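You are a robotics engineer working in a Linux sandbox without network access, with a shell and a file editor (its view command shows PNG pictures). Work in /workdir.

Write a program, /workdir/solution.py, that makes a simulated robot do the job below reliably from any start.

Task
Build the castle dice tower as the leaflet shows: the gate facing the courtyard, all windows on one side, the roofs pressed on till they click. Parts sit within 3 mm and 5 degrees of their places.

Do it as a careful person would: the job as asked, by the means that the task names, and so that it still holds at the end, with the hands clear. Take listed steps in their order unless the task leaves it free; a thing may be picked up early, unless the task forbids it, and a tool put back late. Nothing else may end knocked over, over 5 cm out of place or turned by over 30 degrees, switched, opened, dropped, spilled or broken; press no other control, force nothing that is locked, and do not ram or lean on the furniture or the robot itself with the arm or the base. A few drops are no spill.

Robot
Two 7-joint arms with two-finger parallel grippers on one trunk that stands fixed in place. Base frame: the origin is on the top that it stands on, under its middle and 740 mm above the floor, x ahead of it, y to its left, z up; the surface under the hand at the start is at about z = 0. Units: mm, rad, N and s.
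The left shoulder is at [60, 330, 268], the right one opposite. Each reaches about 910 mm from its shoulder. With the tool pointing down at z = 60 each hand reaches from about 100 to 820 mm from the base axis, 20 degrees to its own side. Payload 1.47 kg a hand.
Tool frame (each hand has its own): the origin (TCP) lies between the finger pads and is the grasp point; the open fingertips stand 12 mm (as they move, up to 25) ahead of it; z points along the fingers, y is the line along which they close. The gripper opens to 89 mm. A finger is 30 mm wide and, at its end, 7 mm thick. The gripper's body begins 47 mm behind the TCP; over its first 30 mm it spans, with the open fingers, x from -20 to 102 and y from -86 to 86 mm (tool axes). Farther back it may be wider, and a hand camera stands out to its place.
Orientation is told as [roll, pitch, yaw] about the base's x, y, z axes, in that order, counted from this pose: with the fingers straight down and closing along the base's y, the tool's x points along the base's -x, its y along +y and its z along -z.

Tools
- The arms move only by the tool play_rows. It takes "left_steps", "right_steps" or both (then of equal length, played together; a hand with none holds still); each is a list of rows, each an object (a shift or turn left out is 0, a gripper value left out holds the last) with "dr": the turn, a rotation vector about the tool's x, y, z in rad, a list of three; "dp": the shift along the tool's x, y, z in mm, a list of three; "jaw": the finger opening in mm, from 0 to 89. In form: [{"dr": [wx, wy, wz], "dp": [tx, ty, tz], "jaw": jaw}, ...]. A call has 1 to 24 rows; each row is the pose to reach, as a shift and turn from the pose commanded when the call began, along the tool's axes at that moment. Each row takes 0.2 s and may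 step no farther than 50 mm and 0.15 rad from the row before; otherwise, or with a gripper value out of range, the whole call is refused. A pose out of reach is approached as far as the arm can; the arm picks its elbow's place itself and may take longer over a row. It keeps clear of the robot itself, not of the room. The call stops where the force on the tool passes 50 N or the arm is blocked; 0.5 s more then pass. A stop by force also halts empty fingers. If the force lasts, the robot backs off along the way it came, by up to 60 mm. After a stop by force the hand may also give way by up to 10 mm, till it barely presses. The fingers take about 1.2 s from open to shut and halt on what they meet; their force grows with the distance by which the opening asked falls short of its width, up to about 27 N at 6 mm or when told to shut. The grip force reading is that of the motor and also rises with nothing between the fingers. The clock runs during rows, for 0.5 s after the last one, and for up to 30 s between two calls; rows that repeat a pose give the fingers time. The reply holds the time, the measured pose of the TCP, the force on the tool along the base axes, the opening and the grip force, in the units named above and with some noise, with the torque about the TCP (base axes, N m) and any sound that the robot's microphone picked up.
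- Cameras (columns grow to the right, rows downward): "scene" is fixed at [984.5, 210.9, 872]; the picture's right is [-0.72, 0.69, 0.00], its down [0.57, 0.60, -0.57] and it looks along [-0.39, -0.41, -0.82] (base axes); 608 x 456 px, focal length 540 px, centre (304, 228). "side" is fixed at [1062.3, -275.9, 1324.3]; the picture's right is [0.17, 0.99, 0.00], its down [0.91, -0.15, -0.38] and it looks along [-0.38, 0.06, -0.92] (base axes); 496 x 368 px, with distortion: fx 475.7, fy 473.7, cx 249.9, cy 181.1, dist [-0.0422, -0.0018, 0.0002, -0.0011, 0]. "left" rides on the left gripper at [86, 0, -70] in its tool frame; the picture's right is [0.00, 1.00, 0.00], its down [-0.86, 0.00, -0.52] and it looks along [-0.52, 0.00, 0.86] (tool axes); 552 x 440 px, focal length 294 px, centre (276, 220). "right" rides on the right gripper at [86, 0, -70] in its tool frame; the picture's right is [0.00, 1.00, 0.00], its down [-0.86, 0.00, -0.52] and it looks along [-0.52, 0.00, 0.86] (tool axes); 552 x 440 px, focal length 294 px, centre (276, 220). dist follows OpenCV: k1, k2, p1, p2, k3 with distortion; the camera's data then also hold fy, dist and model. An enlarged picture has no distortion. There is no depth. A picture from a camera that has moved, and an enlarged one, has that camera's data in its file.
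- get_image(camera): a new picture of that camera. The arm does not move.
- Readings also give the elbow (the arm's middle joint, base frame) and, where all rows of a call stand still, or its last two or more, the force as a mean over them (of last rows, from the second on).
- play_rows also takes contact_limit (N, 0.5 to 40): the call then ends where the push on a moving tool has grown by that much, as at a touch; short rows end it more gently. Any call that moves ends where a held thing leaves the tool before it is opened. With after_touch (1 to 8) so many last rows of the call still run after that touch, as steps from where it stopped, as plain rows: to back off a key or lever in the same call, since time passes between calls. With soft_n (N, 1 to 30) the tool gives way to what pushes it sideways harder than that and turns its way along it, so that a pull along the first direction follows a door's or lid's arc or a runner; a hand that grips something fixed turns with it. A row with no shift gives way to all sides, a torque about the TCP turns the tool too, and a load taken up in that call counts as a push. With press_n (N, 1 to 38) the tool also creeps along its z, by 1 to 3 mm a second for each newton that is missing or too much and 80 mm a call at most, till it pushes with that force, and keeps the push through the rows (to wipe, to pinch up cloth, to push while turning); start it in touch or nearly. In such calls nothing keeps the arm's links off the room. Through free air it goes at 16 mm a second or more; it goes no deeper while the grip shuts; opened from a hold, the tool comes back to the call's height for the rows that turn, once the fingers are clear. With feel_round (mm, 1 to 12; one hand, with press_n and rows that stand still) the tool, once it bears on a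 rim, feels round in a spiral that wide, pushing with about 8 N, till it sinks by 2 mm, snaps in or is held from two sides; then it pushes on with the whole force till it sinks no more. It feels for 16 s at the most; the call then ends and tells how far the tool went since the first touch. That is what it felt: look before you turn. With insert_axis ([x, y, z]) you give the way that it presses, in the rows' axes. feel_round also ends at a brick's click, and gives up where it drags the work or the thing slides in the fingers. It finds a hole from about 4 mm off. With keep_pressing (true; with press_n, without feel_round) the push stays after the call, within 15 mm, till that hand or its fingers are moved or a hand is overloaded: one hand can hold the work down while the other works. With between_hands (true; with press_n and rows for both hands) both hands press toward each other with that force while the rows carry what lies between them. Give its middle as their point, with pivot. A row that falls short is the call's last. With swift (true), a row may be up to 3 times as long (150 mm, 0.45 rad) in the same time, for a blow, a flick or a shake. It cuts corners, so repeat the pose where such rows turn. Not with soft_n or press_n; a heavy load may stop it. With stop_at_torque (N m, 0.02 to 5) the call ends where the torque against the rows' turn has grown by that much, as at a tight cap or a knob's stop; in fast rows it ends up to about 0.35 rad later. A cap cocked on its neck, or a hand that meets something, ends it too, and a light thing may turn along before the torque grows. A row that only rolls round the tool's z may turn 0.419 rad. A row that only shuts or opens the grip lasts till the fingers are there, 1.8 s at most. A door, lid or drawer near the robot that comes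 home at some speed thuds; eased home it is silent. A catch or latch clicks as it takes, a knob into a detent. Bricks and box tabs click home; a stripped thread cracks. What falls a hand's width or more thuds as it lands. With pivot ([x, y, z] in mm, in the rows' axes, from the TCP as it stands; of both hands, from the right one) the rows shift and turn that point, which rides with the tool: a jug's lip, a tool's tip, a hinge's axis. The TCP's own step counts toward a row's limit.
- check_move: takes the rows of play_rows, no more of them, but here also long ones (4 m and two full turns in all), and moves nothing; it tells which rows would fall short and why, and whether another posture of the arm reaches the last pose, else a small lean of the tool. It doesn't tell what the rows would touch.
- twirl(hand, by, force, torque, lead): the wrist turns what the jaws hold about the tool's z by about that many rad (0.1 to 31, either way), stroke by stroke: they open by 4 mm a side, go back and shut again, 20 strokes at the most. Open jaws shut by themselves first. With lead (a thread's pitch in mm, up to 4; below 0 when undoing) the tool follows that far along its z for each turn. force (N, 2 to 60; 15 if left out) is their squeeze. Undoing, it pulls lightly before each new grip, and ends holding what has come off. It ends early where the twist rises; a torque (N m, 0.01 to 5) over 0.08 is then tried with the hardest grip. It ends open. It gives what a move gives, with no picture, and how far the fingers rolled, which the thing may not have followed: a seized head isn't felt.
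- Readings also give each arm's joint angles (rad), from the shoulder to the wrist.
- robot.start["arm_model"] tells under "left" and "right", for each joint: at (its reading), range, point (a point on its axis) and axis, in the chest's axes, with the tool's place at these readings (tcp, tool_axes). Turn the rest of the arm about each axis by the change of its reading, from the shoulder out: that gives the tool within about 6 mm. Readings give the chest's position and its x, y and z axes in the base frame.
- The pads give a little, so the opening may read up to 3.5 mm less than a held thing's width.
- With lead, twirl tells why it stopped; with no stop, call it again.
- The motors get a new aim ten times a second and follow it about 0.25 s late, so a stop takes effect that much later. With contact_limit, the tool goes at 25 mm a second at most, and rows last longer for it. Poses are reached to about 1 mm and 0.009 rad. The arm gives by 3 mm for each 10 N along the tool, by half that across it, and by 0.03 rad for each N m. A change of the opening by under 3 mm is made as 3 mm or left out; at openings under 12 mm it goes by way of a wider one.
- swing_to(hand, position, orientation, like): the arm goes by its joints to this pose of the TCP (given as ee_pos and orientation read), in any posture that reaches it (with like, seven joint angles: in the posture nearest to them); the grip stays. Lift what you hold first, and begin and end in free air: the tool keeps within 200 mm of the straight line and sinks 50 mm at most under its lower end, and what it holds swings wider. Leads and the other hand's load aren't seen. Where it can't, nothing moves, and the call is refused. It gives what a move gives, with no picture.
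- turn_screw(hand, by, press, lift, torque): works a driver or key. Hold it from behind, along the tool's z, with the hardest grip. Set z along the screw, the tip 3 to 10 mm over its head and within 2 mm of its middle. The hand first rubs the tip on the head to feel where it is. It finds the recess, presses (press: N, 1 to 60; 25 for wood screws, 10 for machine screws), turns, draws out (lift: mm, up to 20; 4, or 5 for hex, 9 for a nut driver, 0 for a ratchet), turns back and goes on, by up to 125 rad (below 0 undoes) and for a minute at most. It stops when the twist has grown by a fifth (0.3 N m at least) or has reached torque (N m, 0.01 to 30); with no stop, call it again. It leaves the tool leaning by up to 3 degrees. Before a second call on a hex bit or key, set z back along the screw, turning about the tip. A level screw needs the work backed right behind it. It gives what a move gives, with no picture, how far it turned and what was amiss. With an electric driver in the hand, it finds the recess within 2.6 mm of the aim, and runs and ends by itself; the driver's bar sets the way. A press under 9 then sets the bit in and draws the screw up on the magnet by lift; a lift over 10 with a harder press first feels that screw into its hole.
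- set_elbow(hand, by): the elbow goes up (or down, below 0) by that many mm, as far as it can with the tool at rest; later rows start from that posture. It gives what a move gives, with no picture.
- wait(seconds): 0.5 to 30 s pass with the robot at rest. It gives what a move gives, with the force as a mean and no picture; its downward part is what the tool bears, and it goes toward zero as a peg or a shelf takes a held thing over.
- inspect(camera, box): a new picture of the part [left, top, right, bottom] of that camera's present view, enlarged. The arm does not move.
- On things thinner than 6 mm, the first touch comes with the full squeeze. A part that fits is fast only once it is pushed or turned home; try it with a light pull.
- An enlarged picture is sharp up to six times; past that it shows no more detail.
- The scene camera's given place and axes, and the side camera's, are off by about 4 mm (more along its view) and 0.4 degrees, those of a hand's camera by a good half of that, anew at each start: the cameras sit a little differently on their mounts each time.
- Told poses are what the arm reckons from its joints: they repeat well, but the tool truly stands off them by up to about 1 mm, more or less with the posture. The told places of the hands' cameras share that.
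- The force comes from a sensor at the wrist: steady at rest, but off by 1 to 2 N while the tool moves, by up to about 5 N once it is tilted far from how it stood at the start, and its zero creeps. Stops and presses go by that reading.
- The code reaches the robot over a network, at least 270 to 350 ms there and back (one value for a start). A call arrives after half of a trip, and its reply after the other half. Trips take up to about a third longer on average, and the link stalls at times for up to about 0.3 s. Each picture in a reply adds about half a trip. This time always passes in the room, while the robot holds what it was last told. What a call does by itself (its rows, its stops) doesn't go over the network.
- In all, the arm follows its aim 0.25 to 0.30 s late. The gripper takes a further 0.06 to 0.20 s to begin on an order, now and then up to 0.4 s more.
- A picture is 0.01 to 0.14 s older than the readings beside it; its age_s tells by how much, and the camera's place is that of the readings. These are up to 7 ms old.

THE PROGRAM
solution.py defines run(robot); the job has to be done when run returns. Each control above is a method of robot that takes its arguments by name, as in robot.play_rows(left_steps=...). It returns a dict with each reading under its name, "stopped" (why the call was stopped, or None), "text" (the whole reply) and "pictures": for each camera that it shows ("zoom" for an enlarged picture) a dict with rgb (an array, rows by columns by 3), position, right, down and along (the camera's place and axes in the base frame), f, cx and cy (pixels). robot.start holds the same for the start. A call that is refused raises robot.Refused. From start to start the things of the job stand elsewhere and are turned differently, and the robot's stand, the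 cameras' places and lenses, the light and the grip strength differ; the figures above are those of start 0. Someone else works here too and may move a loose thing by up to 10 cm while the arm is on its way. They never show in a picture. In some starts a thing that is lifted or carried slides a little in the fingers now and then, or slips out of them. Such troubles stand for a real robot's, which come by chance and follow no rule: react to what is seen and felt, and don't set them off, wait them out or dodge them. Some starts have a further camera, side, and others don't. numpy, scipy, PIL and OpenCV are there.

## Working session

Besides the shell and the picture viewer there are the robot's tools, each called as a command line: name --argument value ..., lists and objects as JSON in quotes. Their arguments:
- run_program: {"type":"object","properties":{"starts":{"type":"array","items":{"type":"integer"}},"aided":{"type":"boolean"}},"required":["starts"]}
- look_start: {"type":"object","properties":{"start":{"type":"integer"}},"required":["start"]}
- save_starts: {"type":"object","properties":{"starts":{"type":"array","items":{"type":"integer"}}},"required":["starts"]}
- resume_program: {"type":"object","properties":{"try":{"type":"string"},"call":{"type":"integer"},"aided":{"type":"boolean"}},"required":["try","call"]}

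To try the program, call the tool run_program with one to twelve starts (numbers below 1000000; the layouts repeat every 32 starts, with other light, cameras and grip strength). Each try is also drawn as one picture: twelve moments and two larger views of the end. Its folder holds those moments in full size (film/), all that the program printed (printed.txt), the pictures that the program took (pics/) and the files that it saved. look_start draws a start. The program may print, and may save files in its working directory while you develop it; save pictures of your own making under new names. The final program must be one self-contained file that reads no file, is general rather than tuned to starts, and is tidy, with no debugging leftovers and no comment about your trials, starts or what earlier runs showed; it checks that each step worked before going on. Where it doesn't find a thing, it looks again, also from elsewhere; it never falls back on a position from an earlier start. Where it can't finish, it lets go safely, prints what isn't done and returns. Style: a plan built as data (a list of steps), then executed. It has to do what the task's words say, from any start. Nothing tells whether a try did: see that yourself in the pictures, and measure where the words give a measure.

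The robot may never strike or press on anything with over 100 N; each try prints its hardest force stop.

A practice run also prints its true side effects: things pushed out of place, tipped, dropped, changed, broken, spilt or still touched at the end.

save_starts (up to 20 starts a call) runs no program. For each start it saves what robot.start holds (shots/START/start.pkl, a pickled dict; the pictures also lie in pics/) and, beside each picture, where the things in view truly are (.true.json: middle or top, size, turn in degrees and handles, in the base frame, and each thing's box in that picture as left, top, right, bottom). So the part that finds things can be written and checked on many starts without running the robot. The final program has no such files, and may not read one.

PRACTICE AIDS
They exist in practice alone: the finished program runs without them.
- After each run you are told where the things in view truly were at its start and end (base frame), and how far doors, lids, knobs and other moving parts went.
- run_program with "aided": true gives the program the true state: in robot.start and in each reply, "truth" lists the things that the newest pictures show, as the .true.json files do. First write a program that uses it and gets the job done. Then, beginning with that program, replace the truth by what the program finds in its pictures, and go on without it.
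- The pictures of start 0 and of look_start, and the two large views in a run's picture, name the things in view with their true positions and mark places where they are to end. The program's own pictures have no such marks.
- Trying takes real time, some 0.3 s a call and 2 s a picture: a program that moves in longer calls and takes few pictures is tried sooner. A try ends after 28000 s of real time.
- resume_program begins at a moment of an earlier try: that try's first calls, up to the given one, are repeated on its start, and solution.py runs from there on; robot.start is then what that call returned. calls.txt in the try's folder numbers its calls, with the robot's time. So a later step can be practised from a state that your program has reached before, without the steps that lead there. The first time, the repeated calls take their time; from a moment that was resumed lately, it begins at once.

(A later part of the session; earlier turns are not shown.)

```bash
cd /workdir && cat src/c_vision.py
```

```text
# ------------------------------------------------------------------ pictures

VIVID = ("red", "yellow", "blue")  # colours that show in any light


def ramp(value, zero, one):
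    return np.clip((value - zero) / (one - zero), 0, 1)


def tints(rgb):
    """Warmth, greenness and brightness of each pixel, on a log scale."""
    r, g, b = np.log(cv2.GaussianBlur(rgb.astype(np.float32), (0, 0), 0.7) + 6).transpose(2, 0, 1)
    return np.dstack([(r - b) / 2, g - (r + b) / 2, g])


def mat_tint(rgb):
    """The tint of the green table mat, which serves as the white balance."""
    pixels = tints(rgb)[::3, ::3].reshape(-1, 3)
    tint = np.array([0.0, 0.15, 4.7])
    for width in (0.09, 0.06, 0.05, 0.05):
        near = (np.abs(pixels - tint) < (3 * width, width, 0.8)).all(1)
        if near.sum() > 200:
            tint = np.median(pixels[near], axis=0)
    return tint


def camera_pose(picture):
    return axes_pose(picture["position"], [picture[k] for k in ("right", "down", "along")])


def unhidden(points, eye, others):
    """Which of the points the eye sees past the other things, given as pairs of shape and pose."""
    seen = np.ones(len(points), bool)
    for shape, pose in others:
        rays, middle = points - eye, apply(pose, shape.middle) - eye
        near = seen & (norm(np.cross(rays, middle), axis=1) < shape.radius * norm(rays, axis=1))
        if near.any():
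            seen[near] = ~shape.hides(apply(inv(pose), points[near]), apply(inv(pose), eye))
    return seen


def kept(method):
    """Has a view keep the maps that the method makes."""
    @wraps(method)
    def keeping(view, argument):
        if (method, argument) not in view.maps:
            view.maps[method, argument] = method(view, argument)
        return view.maps[method, argument]
    return keeping


class View:
    """A picture with its camera."""

    def __init__(self, picture, pose=None, mat=None):
        self.pose = camera_pose(picture) if pose is None else pose
        self.f = picture["f"]
        self.centre = np.array([picture["cx"], picture["cy"]]) - 0.5
        self.rgb = np.ascontiguousarray(picture["rgb"])
        self.size = np.array(self.rgb.shape[1::-1])
        self.mat = mat_tint(self.rgb) if mat is None else mat
        self.maps = {}

    @property
    def eye(self):
        return self.pose[:3, 3]

    def depth(self, points):
        return (np.asarray(points) - self.eye) @ self.pose[:3, 2]

    def project(self, points):
        local = (np.asarray(points) - self.eye) @ self.pose[:3, :3]
        return local[..., :2] / np.maximum(local[..., 2:], 1) * self.f + self.centre

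    def on_level(self, pixels, z):
        """Where the pixels' rays meet the level z."""
        flat = (np.asarray(pixels, float) - self.centre) / self.f
        rays = np.concatenate([flat, np.ones(flat.shape[:-1] + (1,))], -1) @ self.pose[:3, :3].T
        return self.eye + rays * ((z - self.eye[2]) / np.minimum(rays[..., 2], -1e-3))[..., None]

    def scale(self, point):
        """Pixels per mm at the point."""
        return self.f / max(self.depth(point), 20.0)

    def inside(self, pixels, border=0):
        return ((pixels >= border) & (pixels < self.size - 1 - border)).all(-1)

    def box_round(self, points):
        """The part of the picture that holds the points, a sixth of the whole at least."""
        pixels = np.clip(self.project(points), 0, self.size)
        low, high = pixels.min(0), pixels.max(0)
        half = self.size / 2 * np.clip(((high - low) / self.size).max(), 1 / 6, 1)
        middle = np.clip((low + high) / 2, half, self.size - half)
        return [int(v) for v in np.round(np.r_[middle - half, middle + half])]

    @cached_property
    def tone(self):
        return cv2.GaussianBlur(np.sqrt(self.rgb.astype(np.float32) + 8), (0, 0), 0.8)

    @cached_property
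    def tint(self):
        return tints(self.rgb) - (self.mat - (0, 0.15, 0)).astype(np.float32)

    @kept
    def colour(self, name):
        """How well each pixel goes with the named colour, from 0 to 1."""
        warm, green, bright = self.tint.transpose(2, 0, 1)
        strength, hue = np.hypot(warm, green), np.arctan2(green, warm) / DEG

        def hued(middle, half, least):
            off = np.abs((hue - middle + 180) % 360 - 180)
            return ramp(off, half + 6, half - 6) * ramp(strength, 0.75 * least, 1.25 * least)

        neutral = ramp(np.abs(green), 0.11, 0.06) * ramp(np.abs(warm), 0.24, 0.16)
        return {
            "blue": lambda: hued(-172, 26, 0.25),
            "purple": lambda: hued(-100, 32, 0.3),
            "red": lambda: hued(-41, 18, 0.25),
            "yellow": lambda: hued(37, 16, 0.33),
            "orange": lambda: hued(14, 24, 0.65),
            "tan": lambda: hued(20, 20, 0.11) * ramp(strength, 0.6, 0.45),
            "felt": lambda: hued(97, 26, 0.33),
            "mat": lambda: ramp(np.abs(green - 0.16), 0.1, 0.06) * ramp(np.abs(warm), 0.24, 0.16),
            "white": lambda: neutral * ramp(bright, -0.1, 0.2),
            "paper": lambda: neutral * ramp(bright, -0.35, -0.05),
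            "dark": lambda: ramp(bright, -0.15, -0.45),
            "stone": lambda: ramp(np.abs(green + 0.07), 0.17, 0.12) * ramp(np.abs(warm - 0.17), 0.38, 0.28),
        }[name]().astype(np.float32)

    @kept
    def halo(self, name):
        """How much an edge counts at each pixel: little, if it is away from a vivid colour that is asked for."""
        if name not in VIVID:
            return np.ones(self.size[::-1], np.float32)
        return np.maximum(cv2.dilate(self.colour(name), np.ones((5, 5))), 0.05)

    @kept
    def edge_map(self, width):
        """For each pixel and eight directions across: how clearly an edge runs within that many pixels."""
        tone = cv2.GaussianBlur(self.tone, (0, 0), 0.25 * width) * np.float32(np.hypot(1, 0.2 * width) / 8)
        dx, dy = cv2.Sobel(tone, -1, 1, 0), cv2.Sobel(tone, -1, 0, 1)
        slopes = np.dstack([norm(dx * np.cos(a) + dy * np.sin(a), axis=2) for a in np.arange(8) * np.pi / 8])
        slopes = np.maximum(slopes - np.roll(slopes, 4, axis=2), 0)
        return cv2.dilate((slopes / (slopes + 0.25)).astype(np.float32), np.ones((width, width)))

    def lookup(self, table, pixels, *layer):
        """The table's values at the pixels; 0 outside the picture."""
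        column, row = np.moveaxis(np.clip(pixels + 0.5, 0, self.size - 1).astype(int), -1, 0)
        return table[(row, column, *layer)] * self.inside(pixels)

    def tinge(self, name, points):
        """For each point: 1 where it has the named colour, -1 where not, 0 outside the picture."""
        pixels = self.project(points)
        return 2 * self.lookup(self.colour(name), pixels) - self.inside(pixels)

    def edge_points(self, shape, pose, others=(), spacing=5.0):
        """The thing's edge points that show here, with their pixels and normals in the picture."""
        spacing /= self.scale(apply(pose, shape.middle))
        points, directions = shape.samples(apply(inv(pose), self.eye), spacing)
        points, directions = apply(pose, points), directions @ pose[:3, :3].T
        pixels = self.project(points)
        keep = self.inside(pixels, 4)
        keep[keep] = unhidden(points[keep], self.eye, others)
        along = self.project(points + 0.1 * directions) - pixels
        keep &= norm(along, axis=1) > 0.02 * self.scale(apply(pose, shape.middle))
        normals = along[keep, ::-1] * (1, -1) / norm(along[keep], axis=1, keepdims=True)
        return points[keep], pixels[keep], normals

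    def steepness(self, pixels, normals, reach, colour):
        """Offsets along the normals, half a pixel apart, and the picture's slope at each."""
        offsets = np.arange(-reach - 1, reach + 1.1, 0.5)
        tones = 0
        for aside in (-2.0, 0.0, 2.0):
            spots = (pixels + aside * normals[:, ::-1] * (1, -1))[:, None] + offsets[:, None] * normals[:, None]
            tones = tones + cv2.remap(self.tone, spots.astype(np.float32), None, cv2.INTER_CUBIC,
                                      borderMode=cv2.BORDER_REPLICATE) / 3
        halo = self.lookup(self.halo(colour), pixels[:, None] + offsets[1:-1, None] * normals[:, None])
        return offsets[1:-1], halo * norm(tones[:, 2:] - tones[:, :-2], axis=2)

    def nearest_edges(self, pixels, normals, reach, colour):
        """How far along each normal an edge lies, and how clear it is."""
        offsets, slope = self.steepness(pixels, normals, reach, colour)
        peaks = (slope[:, 1:-1] >= slope[:, 2:]) & (slope[:, 1:-1] > slope[:, :-2])
        appeal = peaks * np.sqrt(slope[:, 1:-1]) * np.exp(-0.5 * (offsets[1:-1] / (0.6 * reach)) ** 2)
        best, rows = appeal.argmax(1) + 1, np.arange(len(pixels))
        a, b, c = (slope[rows, best + k] for k in (-1, 0, 1))
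        fine = np.clip(0.25 * (a - c) / np.minimum(a - 2 * b + c, -1e-6), -0.5, 0.5)
        return offsets[best] + fine, ramp(b, 0.1, 0.45) * peaks.any(1)

    def sensitivity(self, points, normals, about):
        """Pixels along the normals for each mm and rad of a motion in the frame `about`."""
        local = (points - self.eye) @ self.pose[:3, :3]
        pull = np.c_[normals, -(normals * local[:, :2]).sum(1) / local[:, 2]] * self.f / local[:, 2:]
        pull = pull @ self.pose[:3, :3].T @ about[:3, :3]
        return np.c_[pull, np.cross(apply(inv(about), points), pull)]


@dataclass
class Fit:
    pose: np.ndarray
    quality: float  # the share of the model's edges that the picture bears out


def fair_shares(normals):
    """Weights that give the edges of each direction about the same say."""
    weights = 1 / np.maximum(((normals @ normals.T) ** 8).mean(1), 0.1)
    return weights / weights.sum()


def level_frame(shape, pose):
    """A frame with z up at the thing's middle."""
    return frame(apply(pose, shape.middle), heading(pose))


def best_start(view, shape, pose, ranges, others=(), about=None):
    """Tries a grid of motions (half ranges for the six axes) and gives the pose that best meets edges."""
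    about = level_frame(shape, pose) if about is None else about
    points, pixels, normals = view.edge_points(shape, pose, others, spacing=8.0)
    if len(points) < 8:
        return pose
    gain = view.sensitivity(points, normals, about)
    ranges = np.array(ranges, float)
    travel = ranges * np.sqrt((gain ** 2).mean(0))
    step = max(1.5, (np.prod(2 * travel[ranges > 0] + 1) / 9000) ** (1 / np.count_nonzero(ranges)))
    grid = np.array(list(product(*[np.linspace(-r, r, 2 * int(np.ceil(t / step)) + 1)
                                   for r, t in zip(ranges, travel)])))
    moves = grid @ gain.T
    reach = int(np.abs(moves).max()) + 2
    offsets, slope = view.steepness(pixels, normals, reach, shape.colour)
    slope = cv2.dilate(slope / (slope + 0.4), np.ones((1, 2 * int(step) - 1)))
    columns = np.round((moves - offsets[0]) * 2).astype(int)
    scores = slope[np.arange(len(points)), columns] @ fair_shares(normals)
    scores -= 0.02 * norm(grid / np.maximum(ranges, 1e-9), axis=1)
    return about @ from_vector(grid[scores.argmax()]) @ inv(about) @ pose


def fit(view, shape, pose, freedom, others=(), about=None, start=None, reaches=(5, 3, 2, 2)):
    """Moves the model onto the picture's edges; `freedom` is how far it may stray on each of six axes."""
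    about = level_frame(shape, pose) if about is None else about
    stiffness = np.diag(1 / np.square(freedom))
    motion = np.zeros(6) if start is None else to_vector(inv(about) @ start @ inv(pose) @ about)
    quality = 0.0
    for reach in reaches:
        now = about @ from_vector(motion)
        points, pixels, normals = view.edge_points(shape, now @ inv(about) @ pose, others)
        if len(points) < 10:
            return Fit(pose, 0.0)
        offsets, clear = view.nearest_edges(pixels, normals, reach, shape.colour)
        gain, step = view.sensitivity(points, normals, now), np.zeros(6)
        for width in np.geomspace(reach, 0.25 * reach, 5):
            weights = clear / (1 + ((offsets - gain @ step) / width) ** 2)
            step = np.linalg.solve((gain.T * weights) @ gain + stiffness,
                                   gain.T @ (weights * offsets) - stiffness @ motion)
        motion = to_vector(from_vector(motion) @ from_vector(step))
        quality = float(fair_shares(normals) @ (clear * ramp(np.abs(offsets - gain @ step), 1.3, 0.6)))
    return Fit(about @ from_vector(motion) @ inv(about) @ pose, quality)


def coat(view, shape, pose):
    """How well each pixel of the thing's picture goes with its colour."""
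    mask = np.zeros(view.size[::-1], np.uint8)
    for solid in shape.painted:
        corners = np.clip(view.project(apply(pose, solid)), -1e4, 1e4)
        cv2.fillConvexPoly(mask, cv2.convexHull(np.round(8 * corners).astype(np.int32)), 1, shift=3)
    return np.r_[view.colour(shape.colour)[mask > 0], 0]


def weighed(view, shape, result):
    """The fit, marked down where the thing lacks its colour or is cut off by the picture's border."""
    shown = view.inside(view.project(apply(result.pose, shape.corners)), -0.05 * view.size).mean()
    support = ramp(coat(view, shape, result.pose).mean(), 0, 0.35) * ramp(shown, 0, 0.8)
    return Fit(result.pose, result.quality * np.sqrt(support))


def lock_on(view, shape, pose, play, others):
    """Fits a thing that lies within `play` mm of the pose."""
    turn = min(0.3, 1.5 * play / shape.radius) * (bool(shape.turns) or lean(pose) > 0.1)
    freedom = (5, 5, 0.3 if shape.sway else 1, 0.004 + shape.sway, 0.004 + shape.sway, 0.1)

    def settled(pose, parts):
        model = shape.looks(pose)
        for part in parts:
            pose = best_start(view, model, pose, np.array([play, play, 0, shape.sway, shape.sway, turn]) * part, others)
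        return weighed(view, shape, fit(view, model, pose, freedom, others, reaches=(3, 2, 2)))

    result = settled(pose, (1.0, 0.4, 0.15)[:2 + bool(shape.sway)])
    if not shape.period or result.quality < 0.4:
        return result
    rivals = [settled(result.pose @ frame((k * shape.period, 0, 0)), (0.2,)) for k in (-2, -1, 1, 2)]
    area = len(coat(view, shape, result.pose))
    return max(result, *rivals, key=lambda rival: rival.quality + (2 * coat(view, shape, rival.pose) - 1).sum() / area)


def lock_on_askew(view, shape, pose, others):
    """Fits a thing that lies about there, but propped up on something."""
    about, ground, results = level_frame(shape, pose), apply(pose, shape.corners)[:, 2].min(), []
    tilts = [(0, 0)] + [tilt for size in (0.22, 0.5) for tilt in Shape.circle(0, 0, 0, size, 8)[:, :2]]
    model, freedom = shape.looks(pose), (5, 5, 5, 0.2, 0.2, 0.2)
    for pitch, roll in tilts:
        start = shape.stood(about @ frame(pitch=pitch, roll=roll) @ inv(about) @ pose, ground)
        middle = apply(start, shape.middle)
        start = shifted(start, view.on_level(view.project(about[:3, 3]), middle[2]) - middle)
        start = best_start(view, model, start, (5, 5, 0, 0, 0, 0.15), others)
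        results.append(fit(view, model, start, freedom, others, reaches=(9, 6, 4, 3, 2)))
    best = max(results, key=lambda result: result.quality)
    return weighed(view, shape, fit(view, model, best.pose, freedom, others))


def plumbed(view, shape, pose, about):
    """A held pennant, swung about the grip till its outline ends where its colour does."""
    foot, above = view.project(apply(pose, [(0, 0, 0), (0, 0, 20)]))
    along, steps = (foot - above) / norm(foot - above), np.linspace(-10, 10, 201) * view.scale(pose[:3, 3])
    end = steps[np.cumsum(view.lookup(view.colour(shape.colour), foot + steps[:, None] * along) - 0.5).argmax()]
    swings = np.linspace(-0.18, 0.18, 145)
    poses = [about @ frame(pitch=swing) @ inv(about) @ pose for swing in swings]
    ends = np.array([((view.project(apply(swung, shape.corners)) - foot) @ along).max() for swung in poses])
    return poses[np.argmin(np.abs(ends - end) + 20 * np.abs(swings))] if steps[5] < end < steps[-5] else pose


def search(view, shape, rest, ground, others, count):
    """Finds things of this shape that lie as `rest` does, at any place and heading; best first.

    `ground` gives the level that things stand on at a point.
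    """
    rest = shape.stood(shifted(rest, -apply(rest, shape.middle)), 0)
    height = apply(rest, shape.middle)[2]
    step = np.clip(shape.radius / 14, 2, 8)
    turns = shape.turns if abs(rest[2, 2]) > 0.99 else 1
    spread = norm(apply(rest, shape.corners)[:, :2], axis=1).max()
    yaws = np.linspace(0, 2 * np.pi / max(turns, 1), int(np.pi * spread / step / turns) + 1 if turns else 1, False)
    poses = [frame(yaw=yaw) @ rest for yaw in yaws]
    scale = view.scale(view.on_level(view.size / 2, height))
    density = cv2.blur(view.colour(shape.colour), (int(1.2 * shape.radius * scale) + 1,) * 2)
    edges = view.edge_map(int(step * scale) | 1)
    corners = view.on_level(list(product(*zip((0, 0), view.size))), height)[:, :2]
    low, high = np.maximum(corners.min(0), (0, -900)), np.minimum(corners.max(0), 900)
    offsets = step * np.array(list(product(np.arange(-9.5, 10), np.arange(-9.5, 10), (0,))))
    hits = []
    for x, y in product(*[np.arange(a + 10 * step, b + 10 * step, 20 * step) for a, b in zip(low, high)]):
        tile = np.array([x, y, ground(np.array([x, y, 0]))])
        middles = tile + offsets + height * UP
        presence = ramp(view.lookup(density, view.project(middles)), 0.03, 0.15)
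        keep = presence > 0
        keep[keep] = unhidden(middles[keep], view.eye, others)
        if not keep.any():
            continue
        for pose in poses:
            pose = shifted(pose, tile)
            points, directions = (rows @ pose[:3, :3].T for rows in shape.sketch(apply(inv(pose), view.eye)))
            points += pose[:3, 3]
            along = view.project(points + 0.1 * directions) - view.project(points)
            bins = np.round(np.arctan2(along[:, 0], -along[:, 1]) * 8 / np.pi).astype(int) % 8
            scores = view.lookup(edges, view.project(points + offsets[keep, None]), bins).mean(1) * presence[keep]
            hits.append((scores.max(), shifted(pose, offsets[keep][scores.argmax()])))
    picked = []
    for score, pose in sorted(hits, key=lambda hit: -hit[0]):
        if len(picked) == count or score < 0.25:
            break
        if all(apart(pose, other) > 3 * step or angle_between(pose, other) > 7 * step / spread for other in picked):
            picked.append(pose)
    found = []
    for pose in picked:
        middle = apply(pose, shape.middle)
        pose = shifted(pose, view.on_level(view.project(middle), ground(middle) + height) - middle)
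        found.append(lock_on(view, shape, pose, 1.5 * step, others))
    return sorted(found, key=lambda result: -result.quality)


def storey_turn(view, shape, pose, others, expected):
    """Tells a storey's four sides apart by its ramp and window; in doubt, it keeps to the pose expected."""
    top, scores = shape.corners[:, 2].max(), []
    mouth = np.array(list(product(np.linspace(-22, 22, 12), np.linspace(-22, 22, 12), (top,))))
    poses = [pose @ frame(yaw=k * np.pi / 2) for k in range(4)]

    def agreement(colour, points, there):
        return np.mean(view.tinge(colour, points) * np.where(there, 1, -1) * unhidden(points, view.eye, others))

    for turned in poses:
        eye = apply(inv(turned), view.eye)
        (x0, z0), (x1, z1) = shape.ramp
        normal, rays = np.array([z0 - z1, 0, x1 - x0]), mouth - eye
        steps = (((x0, 0, z0) - eye) @ normal) / (rays @ normal)
        x, y, _ = (eye + rays * steps[:, None]).T
        score = agreement("felt", apply(turned, mouth), (steps > 1) & (x > x0) & (x < x1) & (np.abs(y) < 25))
        for side in poses:
            if apply(inv(side), view.eye)[1] < -50:
                score += 0.3 * agreement("yellow", apply(side, shape.window), side is turned)
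        scores.append(score + 0.1 * (expected is not None and angle_between(turned, expected) < 0.3))
    return poses[np.argmax(scores)]


def facing(point):
    """Rows [x, y, heading] of the places from which the leaflet would face the point."""
    yaw, away, aside = np.array(list(product(np.arange(0, 360, 5) * DEG, range(90, 400, 14), range(-196, 200, 14)))).T
    places = np.c_[point[0] - away * np.cos(yaw) + aside * np.sin(yaw),
                   point[1] - away * np.sin(yaw) - aside * np.cos(yaw), yaw]
    return places[norm(places[:, :2], axis=1) < norm(point[:2]) + 50]


def find_tent(views, shape, places):
    """Finds the leaflet near one of the places, by the colours at its marks."""
    def score(places):
        x, y, yaw = places.T[..., None]
        cos, sin, total = np.cos(yaw), np.sin(yaw), 0
        for view, (colour, weight, points) in product(views, shape.marks):
            u, v, z = points.T
            placed = np.stack([x + cos * u - sin * v, y + sin * u + cos * v, z + 0 * x], -1)
            front = cos * (view.eye[0] - x) + sin * (view.eye[1] - y) > -0.25 * view.eye[2]
            total = total + weight * (view.tinge(colour, placed) * front).mean(1)
        return total

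    for step in (14.0, 7.0, 3.0):
        best = places[np.argsort(-score(places))[:20]]
        places = best[:, None] + np.array(list(product((-2, -1, 0, 1, 2), repeat=3))) * (step, step, step / 200)
        places = places.reshape(-1, 3)
    scores = score(places)
    x, y, yaw = places[scores.argmax()]
    return Fit(frame((x, y, 0), yaw), scores.max())


def calibrate(picture, opening, mount):
    """The true pose of a hand's camera in the tool's frame, from the finger pads that it sees."""
    view, pads = View(picture, mount), pads_shape(opening)
    start = best_start(view, pads, np.eye(4), (6, 6, 10, 0, 0, 0.015), about=mount)
    result = fit(view, pads, np.eye(4), (2, 2, 2.5, 0.004, 0.004, 0.004), about=mount, start=start)
    return Fit(inv(result.pose) @ mount, result.quality)
```

```bash
cd /workdir && cat src/d_arm.py src/e_planner.py
```

```text
# ------------------------------------------------------------------ arms

TURN_STEP = 0.5 * DEG  # rows take effect in steps of this angle and of 1 mm
MOUNT = frame((86, 0, -70.5), pitch=-31.15 * DEG) @ frame(yaw=np.pi / 2)  # a hand's camera in the tool's frame


def chain_of_balls(start, end, radius):
    """Rows [x, y, z, radius] of balls that fill a rod."""
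    count = int(norm(np.subtract(end, start)) / radius) + 2
    return np.c_[np.linspace(start, end, count), np.full(count, radius)]


def carried(poses, balls):
    """The balls as each of the poses carries them."""
    centres = balls[:, :3] @ poses[:, :3, :3].transpose(0, 2, 1) + poses[:, None, :3, 3]
    return np.dstack([centres, np.broadcast_to(balls[:, 3], centres.shape[:2])])


@lru_cache(None)
def hand_balls(opening):
    """Balls in the tool's frame that fill the gripper and its camera."""
    y, tip = opening / 2, fingertip(opening)
    half = [(x, y + 3.5, tip - back, 3.5) for x in np.linspace(-12.5, 12.5, 6) for back in np.arange(3.5, 40, 5)]
    half += [(x, y + out, tip, 0) for x in (-16, 16) for out in (0, 7)]
    half += [(x, y + 8.5, tip - back, 5.5) for x in (-5, 5) for back in (17.5, 25, 33, 41)]
    half += [(x, y + out, tip - back, 13) for x in (-6, 6) for out, back in ((13, 50), (28, 60))]
    half += [(0, y / 2 + 32, -64, 19), (0, 24, -72, 27), (0, 14, -102, 40)]
    body = [(0, 0, -72, 27), (0, 0, -140, 42), (-45, 0, -100, 23), (93, 0, -81, 25), (65, 0, -112, 20)]
    return np.r_[half, np.array(half) * (1, -1, 1, 1), body]


class Balls:
    """Stands in for a shape where only clearances count."""

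    def __init__(self, balls):
        self.centres, self.radii = balls[:, :3], balls[:, 3]
        self.corners = np.r_[self.centres - self.radii[:, None], self.centres + self.radii[:, None]]

    def distance(self, points):
        return (cdist(points, self.centres) - self.radii).min(1)


class Chain:
    """The joints of one arm; works on many postures at once."""

    def __init__(self, model, chest):
        self.limits = np.array(model["range"], float)
        undo, points, axes = chest, [], []
        for point, axis, reading in zip(model["point"], model["axis"], model["at"]):
            axis = np.array(axis) / norm(axis)
            points.append(apply(undo, point))
            axes.append(undo[:3, :3] @ axis)
            undo = undo @ frame(point) @ from_vector(np.r_[0, 0, 0, -reading * axis]) @ inv(frame(point))
        self.points, self.axes = np.array(points), np.array(axes)
        self.home = undo @ axes_pose(model["tcp"], model["tool_axes"])
        self.twists = np.zeros((7, 4, 4))
        self.twists[:, :3, :3] = [np.cross(np.eye(3), axis) for axis in axes]
        self.twists[:, :3, 3] = np.cross(points, axes)
        forearm = points[4] + axes[4] * ((points[3] - points[4]) @ axes[4])
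        bend = points[6] - 97 * self.home[:3, 2]
        self.balls = [(1, chain_of_balls((points[0] + points[2]) / 2, points[2], 75)),
                      (3, chain_of_balls(points[3], forearm, 62)),
                      (4, chain_of_balls(forearm, points[4], 55)),
                      (5, chain_of_balls(points[5], bend, 55)),
                      (5, chain_of_balls(bend, points[6], 45))]

    def links(self, joints):
        angles = np.atleast_2d(joints)[..., None, None]
        links = np.eye(4) + np.sin(angles) * self.twists + (1 - np.cos(angles)) * (self.twists @ self.twists)
        for k in range(1, 7):
            links[:, k] = links[:, k - 1] @ links[:, k]
        return links

    def tools(self, joints):
        return self.links(joints)[:, 6] @ self.home

    def body(self, joints):
        links = self.links(joints)
        return np.concatenate([carried(links[:, k], balls) for k, balls in self.balls], axis=1)

    def solve(self, tools, seed=None):
        """Elbow-up postures for these poses of the tool, and how far each keeps off limits and stretched joints."""
        def turn_left(now):
            return Rotation.from_matrix(tools[:, :3, :3] @ now[:, :3, :3].transpose(0, 2, 1)).as_rotvec()

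        joints = np.tile([0, 0.4, 0, 1.7, 0, 1.04, 0] if seed is None else seed, (len(tools), 1)).astype(float)
        if seed is None:
            wrist = tools[:, :3, 3] - 247 * tools[:, :3, 2] - self.points[0]
            joints[:, 0] = np.arctan2(wrist[:, 1], wrist[:, 0]) * self.axes[0, 2]
            left = self.tools(joints)[:, :3, :3].transpose(0, 2, 1) @ tools[:, :3, :3]
            roll = np.arctan2(left[:, 1, 0] - left[:, 0, 1], left[:, 0, 0] + left[:, 1, 1])
            joints[:, 6] = roll * (self.axes[6] @ self.home[:3, 2])
        free = [k for k in range(7) if k != 2 or seed is not None]
        for _ in range(20):
            links = self.links(joints)
            now = links[:, 6] @ self.home
            error = np.c_[tools[:, :3, 3] - now[:, :3, 3], 200 * turn_left(now)]
            if np.abs(error).max() < 0.05:
                break
            axes = np.einsum("nkij,kj->nki", links[..., :3, :3], self.axes)
            points = np.einsum("nkij,kj->nki", links[..., :3, :3], self.points) + links[..., :3, 3]
            gain = np.dstack([np.cross(axes, now[:, None, :3, 3] - points), 200 * axes])[:, free]
            step = np.linalg.solve(gain @ gain.transpose(0, 2, 1) + 25 * np.eye(len(free)), gain @ error[..., None])[..., 0]
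            joints[:, free] += step / np.maximum(1, np.abs(step).max(1, keepdims=True) / 0.4)
        if seed is None:
            joints[:, 6] = (joints[:, 6] + np.pi) % (2 * np.pi) - np.pi
        leeway = np.c_[joints - self.limits[:, 0], self.limits[:, 1] - joints,
                       1.25 - np.abs(joints[:, 3] - 1.8), np.abs(joints[:, 5]) - 0.05]
        return joints, np.where(norm(error, axis=1) < 0.5, leeway.min(1), -1)


class Arm:
    """One arm with its gripper and camera. Both arms share the dict of the newest readings."""

    def __init__(self, robot, side, readings):
        self.robot, self.side, self.readings = robot, side, readings
        self.chain = Chain(robot.start["arm_model"][side], axes_pose(readings["chest position"], readings["chest axes"]))
        picture = robot.start["pictures"][side]
        mount = calibrate(picture, self.opening, MOUNT)
        self.mount = mount.pose if mount.quality > 0.6 else inv(self.tool) @ camera_pose(picture)
        self.lens = View(picture)
        self.rest = frame((330, np.sign(self.chain.points[0, 1]) * 500, 330), np.pi) @ DOWN
        self.settled = True
        self.clicks = 0  # how many were heard during its moves
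        self.twin = []  # the room that the other arm takes up while it is parked
        self.load = self.grip = self.origin = None  # what it holds, how, and where it took it from
        self.goal = self.rest
        self.shunned = []  # goals at which something went wrong

    @property
    def tool(self):
        return frame(self.readings[f"{self.side}_ee_pos"], *self.readings[f"{self.side}_orientation"][::-1]) @ DOWN

    @property
    def joints(self):
        return np.array(self.readings[f"{self.side}_joint angles"], float)

    @property
    def opening(self):
        return self.readings[f"{self.side}_opening"]

    @property
    def force(self):
        return np.array(self.readings[f"{self.side}_wrist_force"], float)

    @property
    def resting(self):
        return apart(self.tool, self.rest) < 30

    def bulk(self, joints, opening):
        """The room that the other arm has to leave to this one in a posture, as a shape and its pose."""
        hand = carried(self.chain.tools(joints), hand_balls(round(opening)))[0]
        balls = np.r_[hand, self.chain.body(joints)[0]]
        balls[:, 3] *= np.where(balls[:, 3] > 15, 1.3, 1)
        return Balls(balls), np.eye(4)

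    def parked_bulk(self):
        joints, _ = self.chain.solve(self.rest[None])
        return [self.bulk(joints, 89), (column_shape(), frame(self.chain.points[0] * (1, 1, 0)))]

    def note(self, reply, may_stop=False):
        self.readings.update(reply)
        self.settled = False
        self.clicks += "snap" in reply["text"]
        if self.load:
            self.load.pose = self.tool @ inv(self.grip.hold)
            if abs(self.opening - self.grip.width) > 2.5:
                lost, self.load = self.load, None
                lost.known = False
                raise Trouble(f"the {lost.kind} slipped out of the fingers")
        if reply["stopped"] and not may_stop:
            raise Trouble(f"the {self.side} arm was stopped: {reply['stopped']}")
        return reply

    def play(self, rows, **options):
        return self.note(self.robot.play_rows(**{f"{self.side}_steps": rows}, **options), "contact_limit" in options)

    def jaw(self, opening):
        self.play([{"jaw": float(np.clip(opening, 0, 89))}])

    def glide(self, goal, pace=35.0, point=(0, 0, 0), jaw=None, **options):
        """Goes straight to the goal at `pace` mm a row; `point`, in the tool's frame, arrives most exactly."""
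        move = inv(self.tool) @ goal
        wanted = to_vector(move)[3:]
        turns = (np.round(wanted / TURN_STEP) + list(product((-1, 0, 1), (-1, 0, 1), (0,)))) * TURN_STEP
        shifts = apply(move, point) - Rotation.from_rotvec(turns).apply(np.array(point, float))
        best = np.argmin(norm(shifts - np.round(shifts), axis=1) ** 2 + (30 * norm(turns - wanted, axis=1)) ** 2)
        shift, turn = np.round(shifts[best]), turns[best]
        count = int(np.clip(np.ceil(max(norm(shift) / pace, norm(turn) / 0.13)), 1, 22))
        shares = np.minimum(np.arange(1, count + 3) / count, 1)
        rows = [{"dp": (share * shift).tolist(), "dr": (share * turn).tolist()} for share in shares]
        if jaw is not None:
            rows[0]["jaw"] = float(np.clip(jaw, 0, 89))
        return self.play(rows, **options)

    def carry(self, pose, pace=5.0, force=4.0):
        """Brings what the hand holds straight to the pose; tells whether it got there without a touch."""
        point = inv(self.grip.hold)[:3, 3]
        return not self.glide(pose @ self.grip.hold, pace, point, contact_limit=force)["stopped"]

    def aim(self, pose, within=0.5):
        """Like `carry`, but corrects what is left over."""
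        for _ in range(3):
            if not self.carry(pose):
                return False
            if apart(self.load.pose, pose) < within:
                break
        return True

    def holds_at(self, pose):
        """Notes where the held part is seen to be."""
        self.load.pose, self.grip = pose, replace(self.grip, hold=inv(pose) @ self.tool)

    def bear_down(self, rows, force, **options):
        """Plays the rows while the tool presses straight down."""
        if lean(self.tool @ DOWN) > 0.12:
            options["insert_axis"] = (-self.tool[2, :3]).tolist()
        self.play(rows, press_n=force, **options)

    def swing(self, joints, halvings=3):
        """Goes by its joints to the posture; a swing that is refused is made in two halves."""
        goal = self.chain.tools(joints)[0]
        orientation = roll_pitch_yaw(goal @ DOWN)
        try:
            self.note(self.robot.swing_to(hand=self.side, position=goal[:3, 3].tolist(),
                                          orientation=orientation.tolist(), like=joints.tolist()))
        except self.robot.Refused:
            if not halvings:
                raise
            self.swing((self.joints + joints) / 2, halvings - 1)
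            self.swing(joints, halvings - 1)

    def look(self, points=None):
        """A picture from the hand's camera at rest, enlarged round the points."""
        if not self.settled:
            self.note(self.robot.wait(seconds=0.5))
            self.settled = True
        self.lens.pose = self.tool @ self.mount
        if points is None:
            picture = self.robot.get_image(camera=self.side)["pictures"][self.side]
        else:
            picture = self.robot.inspect(camera=self.side, box=self.lens.box_round(points))["pictures"]["zoom"]
        return View(picture, self.lens.pose, self.lens.mat)


# ------------------------------------------------------------------ planning of grips and ways

HOVER = 55.0  # height from which a hand goes straight down to a part
RELEASE = 4.0  # how far each finger opens to let go
MEETING_HEIGHT = 250.0  # where one hand passes a part to the other


def clearance(balls, solids):
    """For each set of balls, how far it keeps off the table and the solids, up to 30 mm."""
    centres, radii = balls[..., :3], balls[..., 3]
    gaps = np.minimum(centres[..., 2] - radii, 30.0)
    low, high = (centres - radii[..., None]).min(1), (centres + radii[..., None]).max(1)
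    for shape, pose in solids:
        corners = apply(pose, shape.corners)
        first, last = corners.min(0) - 30, corners.max(0) + 30
        sets = np.flatnonzero(((high > first) & (low < last)).all(1))
        reach = radii[sets, :, None]
        row, column = np.nonzero(((centres[sets] + reach > first) & (centres[sets] - reach < last)).all(2))
        near = sets[row], column
        if len(row):
            gaps[near] = np.minimum(gaps[near], shape.distance(apply(inv(pose), centres[near])) - radii[near])
    return gaps.min(1)


def wrists(tools):
    return tools[:, :3, 3] - 247 * tools[:, :3, 2]


def within_reason(tools):
    """Which poses of the tool have the wrist off the table and, unless high up, the fingers about level."""
    return ((np.abs(tools[:, 2, 1]) < 0.25) | (tools[:, 2, 3] > MEETING_HEIGHT)) & (wrists(tools)[:, 2] > 70)


def posture_costs(arm, tools, opening, solids, least=1.0):
    """How awkward each pose of the tool is to come straight down to; infinite where that cannot be done."""
    solids = solids + arm.twin
    costs, gaps = np.full(len(tools), np.inf), np.full(len(tools), -np.inf)
    left = np.flatnonzero(within_reason(tools) & (norm(wrists(tools) - arm.chain.points[0], axis=1) < 730))
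    if len(left):
        gaps[left] = clearance(carried(tools[left], hand_balls(opening)), solids)
        left = np.flatnonzero(gaps > least)
    if len(left):
        joints, leeway = arm.chain.solve(tools[left])
        above, leeway_above = arm.chain.solve(frame(HOVER * UP) @ tools[left])
        room = np.minimum(clearance(arm.chain.body(joints), solids), clearance(arm.chain.body(above), solids) + 10)
        for height, margin in ((20, 0), (HOVER, 2)):
            hand = carried(frame(height * UP) @ tools[left], hand_balls(opening))
            gaps[left] = np.minimum(gaps[left], clearance(hand, solids) - margin)
        strain = ramp(np.abs(joints[:, 6]), 2.0, 3.0) + ramp(joints[:, 3], 1.2, 0.7) + ramp(np.abs(joints[:, 5]), 0.6, 0.2)
        cost = 0.5 * strain + 0.5 * ramp(gaps[left], 5, 0) + ramp(room, 30, 0) + 0.1 * np.abs(joints[:, 4])
        for goal in arm.shunned:
            near = norm(tools[left, :3, 3] + HOVER * UP - goal[:3, 3], axis=1) < 35
            cost += near * ((tools[left, :3, :3] * goal[:3, :3]).sum((1, 2)) > 2.7)
        usable = (np.minimum(leeway, leeway_above) > 0.2) & (np.abs(above - joints).max(1) < 0.6)
        costs[left] = np.where(usable & (room > 0) & (gaps[left] > least), cost, np.inf)
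    return costs


@dataclass(frozen=True, eq=False)
class Grip:
    hold: np.ndarray  # the tool in the part's frame
    width: float
    slack: float  # the room for each finger as it comes down
    cost: float
    dig: float = 0.0  # how much deeper the fingertips go in the end, to the ground itself
    felt: bool = False  # whether a touch has told how deep the part sits in the fingers

    @property
    def opening(self):
        return self.width + 2 * self.slack


@lru_cache(None)
def grips(shape):
    """The ways to hold a part, the plainest first."""
    found = []
    for pinch, width, depths, offsets, cost in shape.pinches:
        for angle, flip, depth, offset, slack in product(np.arange(-120, 121, 7.5), (0, np.pi), depths, offsets, (6, 3)):
            hold = pinch @ frame(pitch=angle * DEG) @ frame(yaw=flip) @ DOWN
            hold = hold @ frame((offset, 0, depth - fingertip(width)))
            extra = abs(angle) / 30 + abs(offset) / 12 + 0.2 * (depth != depths[0]) + 0.4 * (slack < 6)
            eye = (hold @ MOUNT)[:3, 3]
            if shape.sway and eye[0] > 0:  # the flag may hide the foot of its pole from the camera
                extra += 0.4 + 3 * shape.hides(np.array([[2.5, 0, 6]]), eye)[0]
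            found.append(Grip(hold, width, slack, cost + extra))
    return sorted(found, key=lambda grip: grip.cost)


@lru_cache(None)
def nips(shape):
    """The ways to hold a flat part by its edges, the plainest first."""
    found = [Grip(nip @ frame(yaw=flip) @ DOWN @ frame((0, 0, -fingertip(width))), width, slack, cost + (slack < 5), 3.0)
             for (nip, width, cost), flip, slack in product(shape.nips, (0, np.pi), (5, 2.5))]
    return sorted(found, key=lambda grip: grip.cost)


def equal_turns(shape):
    """The turns about its z that leave a part as it was."""
    count = 1 if shape.ramp is not None else shape.turns or 24
    return [frame(yaw=2 * np.pi * k / count) for k in range(count)]


def grip_costs(arm, some, poses, solids, letting_go):
    """Posture costs for each of some grips at each pose of the part."""
    costs = np.zeros((len(some), len(poses)))
    openings = np.array([grip.width + 2 * RELEASE if letting_go else grip.opening for grip in some])
    for opening in np.unique(openings):
        holds = np.array([grip.hold for grip, wide in zip(some, openings) if wide == opening])
        tools = (np.array(poses) @ holds[:, None]).reshape(-1, 4, 4)
        costs[openings == opening] = posture_costs(arm, tools, opening, solids).reshape(len(holds), -1)
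    return costs


@dataclass
class Transfer:
    cost: float
    arm: Arm
    grip: Grip
    source: np.ndarray
    goal: int  # which of the goals
    end: np.ndarray  # that goal


def transfers(arms, some, sources, goals, solids, tolls=0.0):
    """The ways to bring a part from one of its equal poses to a goal with one of some grips."""
    some = [grip for grip in some if within_reason(sources @ grip.hold).any() and within_reason(goals @ grip.hold).any()]
    for arm in arms:
        taking = grip_costs(arm, some, sources, solids, letting_go=False)
        able = np.flatnonzero(np.isfinite(taking.min(1)))
        for k, placing in zip(able, grip_costs(arm, [some[k] for k in able], goals, solids, letting_go=True) + tolls):
            cost = some[k].cost + taking[k].min() + 0.3 * arm.resting
            for goal in np.flatnonzero(np.isfinite(placing)):
                yield Transfer(cost + placing[goal], arm, some[k], sources[taking[k].argmin()], goal, goals[goal])


def best_transfer(arms, shape, pose, goals, solids, tolls=0.0, onward=None, holds=grips):
    """The best way to bring a part to one of the goals in one grip, or None; `tolls` are the goals' own costs.

    With `onward`, a second grip has to lead from that goal to one of these poses.
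    """
    sources, goals = pose @ np.array(equal_turns(shape)), np.reshape(goals, (-1, 4, 4))
    ways, further = [], np.full(len(goals), 0.0 if onward is None else np.inf)
    best, done, every = None, 0, holds(shape)
    while done < len(every) and not (best and best.cost < every[done].cost + 0.6):
        some = every[done:done + done // 2 + 4]
        done += len(some)
        ways += transfers(arms, some, sources, goals, solids, tolls)
        if onward is not None:
            for way in transfers(arms, some, np.array(onward), goals, solids):
                further[way.goal] = min(further[way.goal], way.cost)
        best = min((way for way in ways if np.isfinite(further[way.goal])),
                   key=lambda way: way.cost + further[way.goal], default=None)
    return best


def best_handover(arms, shape, pose, goals, solids, tolls):
    """Two transfers for a flat part: one hand nips it and holds it upright in the air, the other takes it on."""
    spots = product((430, 520), (-120, 0, 120), (MEETING_HEIGHT + 5, MEETING_HEIGHT + 70))
    meetings = np.array([frame(spot, yaw) for spot, yaw in product(spots, np.arange(0, 360, 30) * DEG)])
    some = [grip for grip in nips(shape) if grip.cost < 2]
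    firsts = list(transfers(arms, some, pose @ np.array(equal_turns(shape)), meetings, solids))
    pairs = []
    for giver, taker in (arms, arms[::-1]):
        if best_transfer([taker], shape, meetings[len(meetings) // 2], goals, solids) is None:
            continue
        toward = taker.chain.points[0] - giver.chain.points[0]
        ranked = sorted((first for first in firsts if first.arm is giver),
                        key=lambda first: first.cost - (first.end @ first.grip.hold)[:3, 2] @ toward / 500)
        for first in ranked[:12]:
            joints, _ = giver.chain.solve((first.end @ first.grip.hold)[None])
            obstacles = solids + [giver.bulk(joints, first.grip.width)]
            second = best_transfer([taker], shape, first.end, goals, obstacles, tolls)
            if second:
                pairs.append([first, second])
                break
    return min(pairs, key=lambda pair: pair[0].cost + pair[1].cost, default=None)


def best_turn(arms, shape, pose, angle, solids):
    """The transfer that turns a part on the spot, by the angle or as much of it as one grip allows; or None."""
    path = pose @ np.array([frame(yaw=turn) for turn in np.linspace(0, np.clip(angle, -2.6, 2.6), 14)])
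    some, ways = grips(shape)[:60], []
    for arm in arms:
        for grip, costs in zip(some, grip_costs(arm, some, path, solids, letting_go=False)):
            costs = np.maximum.accumulate(costs) + np.linspace(5, 0, len(path))
            end = 1 + costs[1:].argmin()
            cost = costs[end] + grip.cost + norm(grip.hold[:2, 3]) / 5 + 0.3 * arm.resting
            ways.append(Transfer(cost, arm, grip, pose, end, path[end]))
    return min((way for way in ways if np.isfinite(way.cost)), key=lambda way: way.cost, default=None)


def routes(arm, goal, solids):
    """Clear ways to the goal, short ones first: how far to rise, and the postures to swing through."""
    balls, solids = hand_balls(round(arm.opening)), solids + arm.twin
    if arm.load:
        points = np.concatenate([np.linspace(*edge, 4) for edge in arm.load.shape.edges])
        balls = np.r_[balls, np.c_[apply(inv(arm.grip.hold), points), np.zeros(len(points))]]
    heights = np.array([0, 30, 60, 100, 150])
    lifts = np.array([frame(height * UP) for height in heights])
    starts, start_leeway = arm.chain.solve(lifts @ arm.tool, arm.joints)
    ends, end_leeway = arm.chain.solve(lifts @ goal)
    options = list(product(np.flatnonzero((start_leeway > 0.08) | (heights == 0)), np.flatnonzero(end_leeway > 0.08),
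                           (0, 0.15, 0.35, 0.6)))
    options.sort(key=lambda o: heights[o[0]] + heights[o[1]] + 500 * o[2] + 60 * bool(o[2]))
    for margin, (a, b, back) in product((14, 6, 2), options):
        between = (starts[a] + ends[b]) / 2 - back * np.array([0, 1, 0, -0.5, 0, -0.5, 0])
        stops = [starts[a]] + [between] * bool(back) + [ends[b]]
        for first, last in zip(stops, stops[1:]):
            joints = np.linspace(first, last, int(np.abs(last - first).max() / 0.06) + 3)
            tools = arm.chain.tools(joints)
            off_line = tools[:, :3, 3] - np.linspace(tools[0, :3, 3], tools[-1, :3, 3], len(tools))
            if (norm(off_line, axis=1).max() > 170 or tools[:, 2, 3].min() < tools[[0, -1], 2, 3].min() - 35
                    or clearance(carried(tools, balls), solids).min() < margin
                    or clearance(arm.chain.body(joints), solids).min() < margin - 14):
                break
        else:
            yield heights[a], stops[1:]
```

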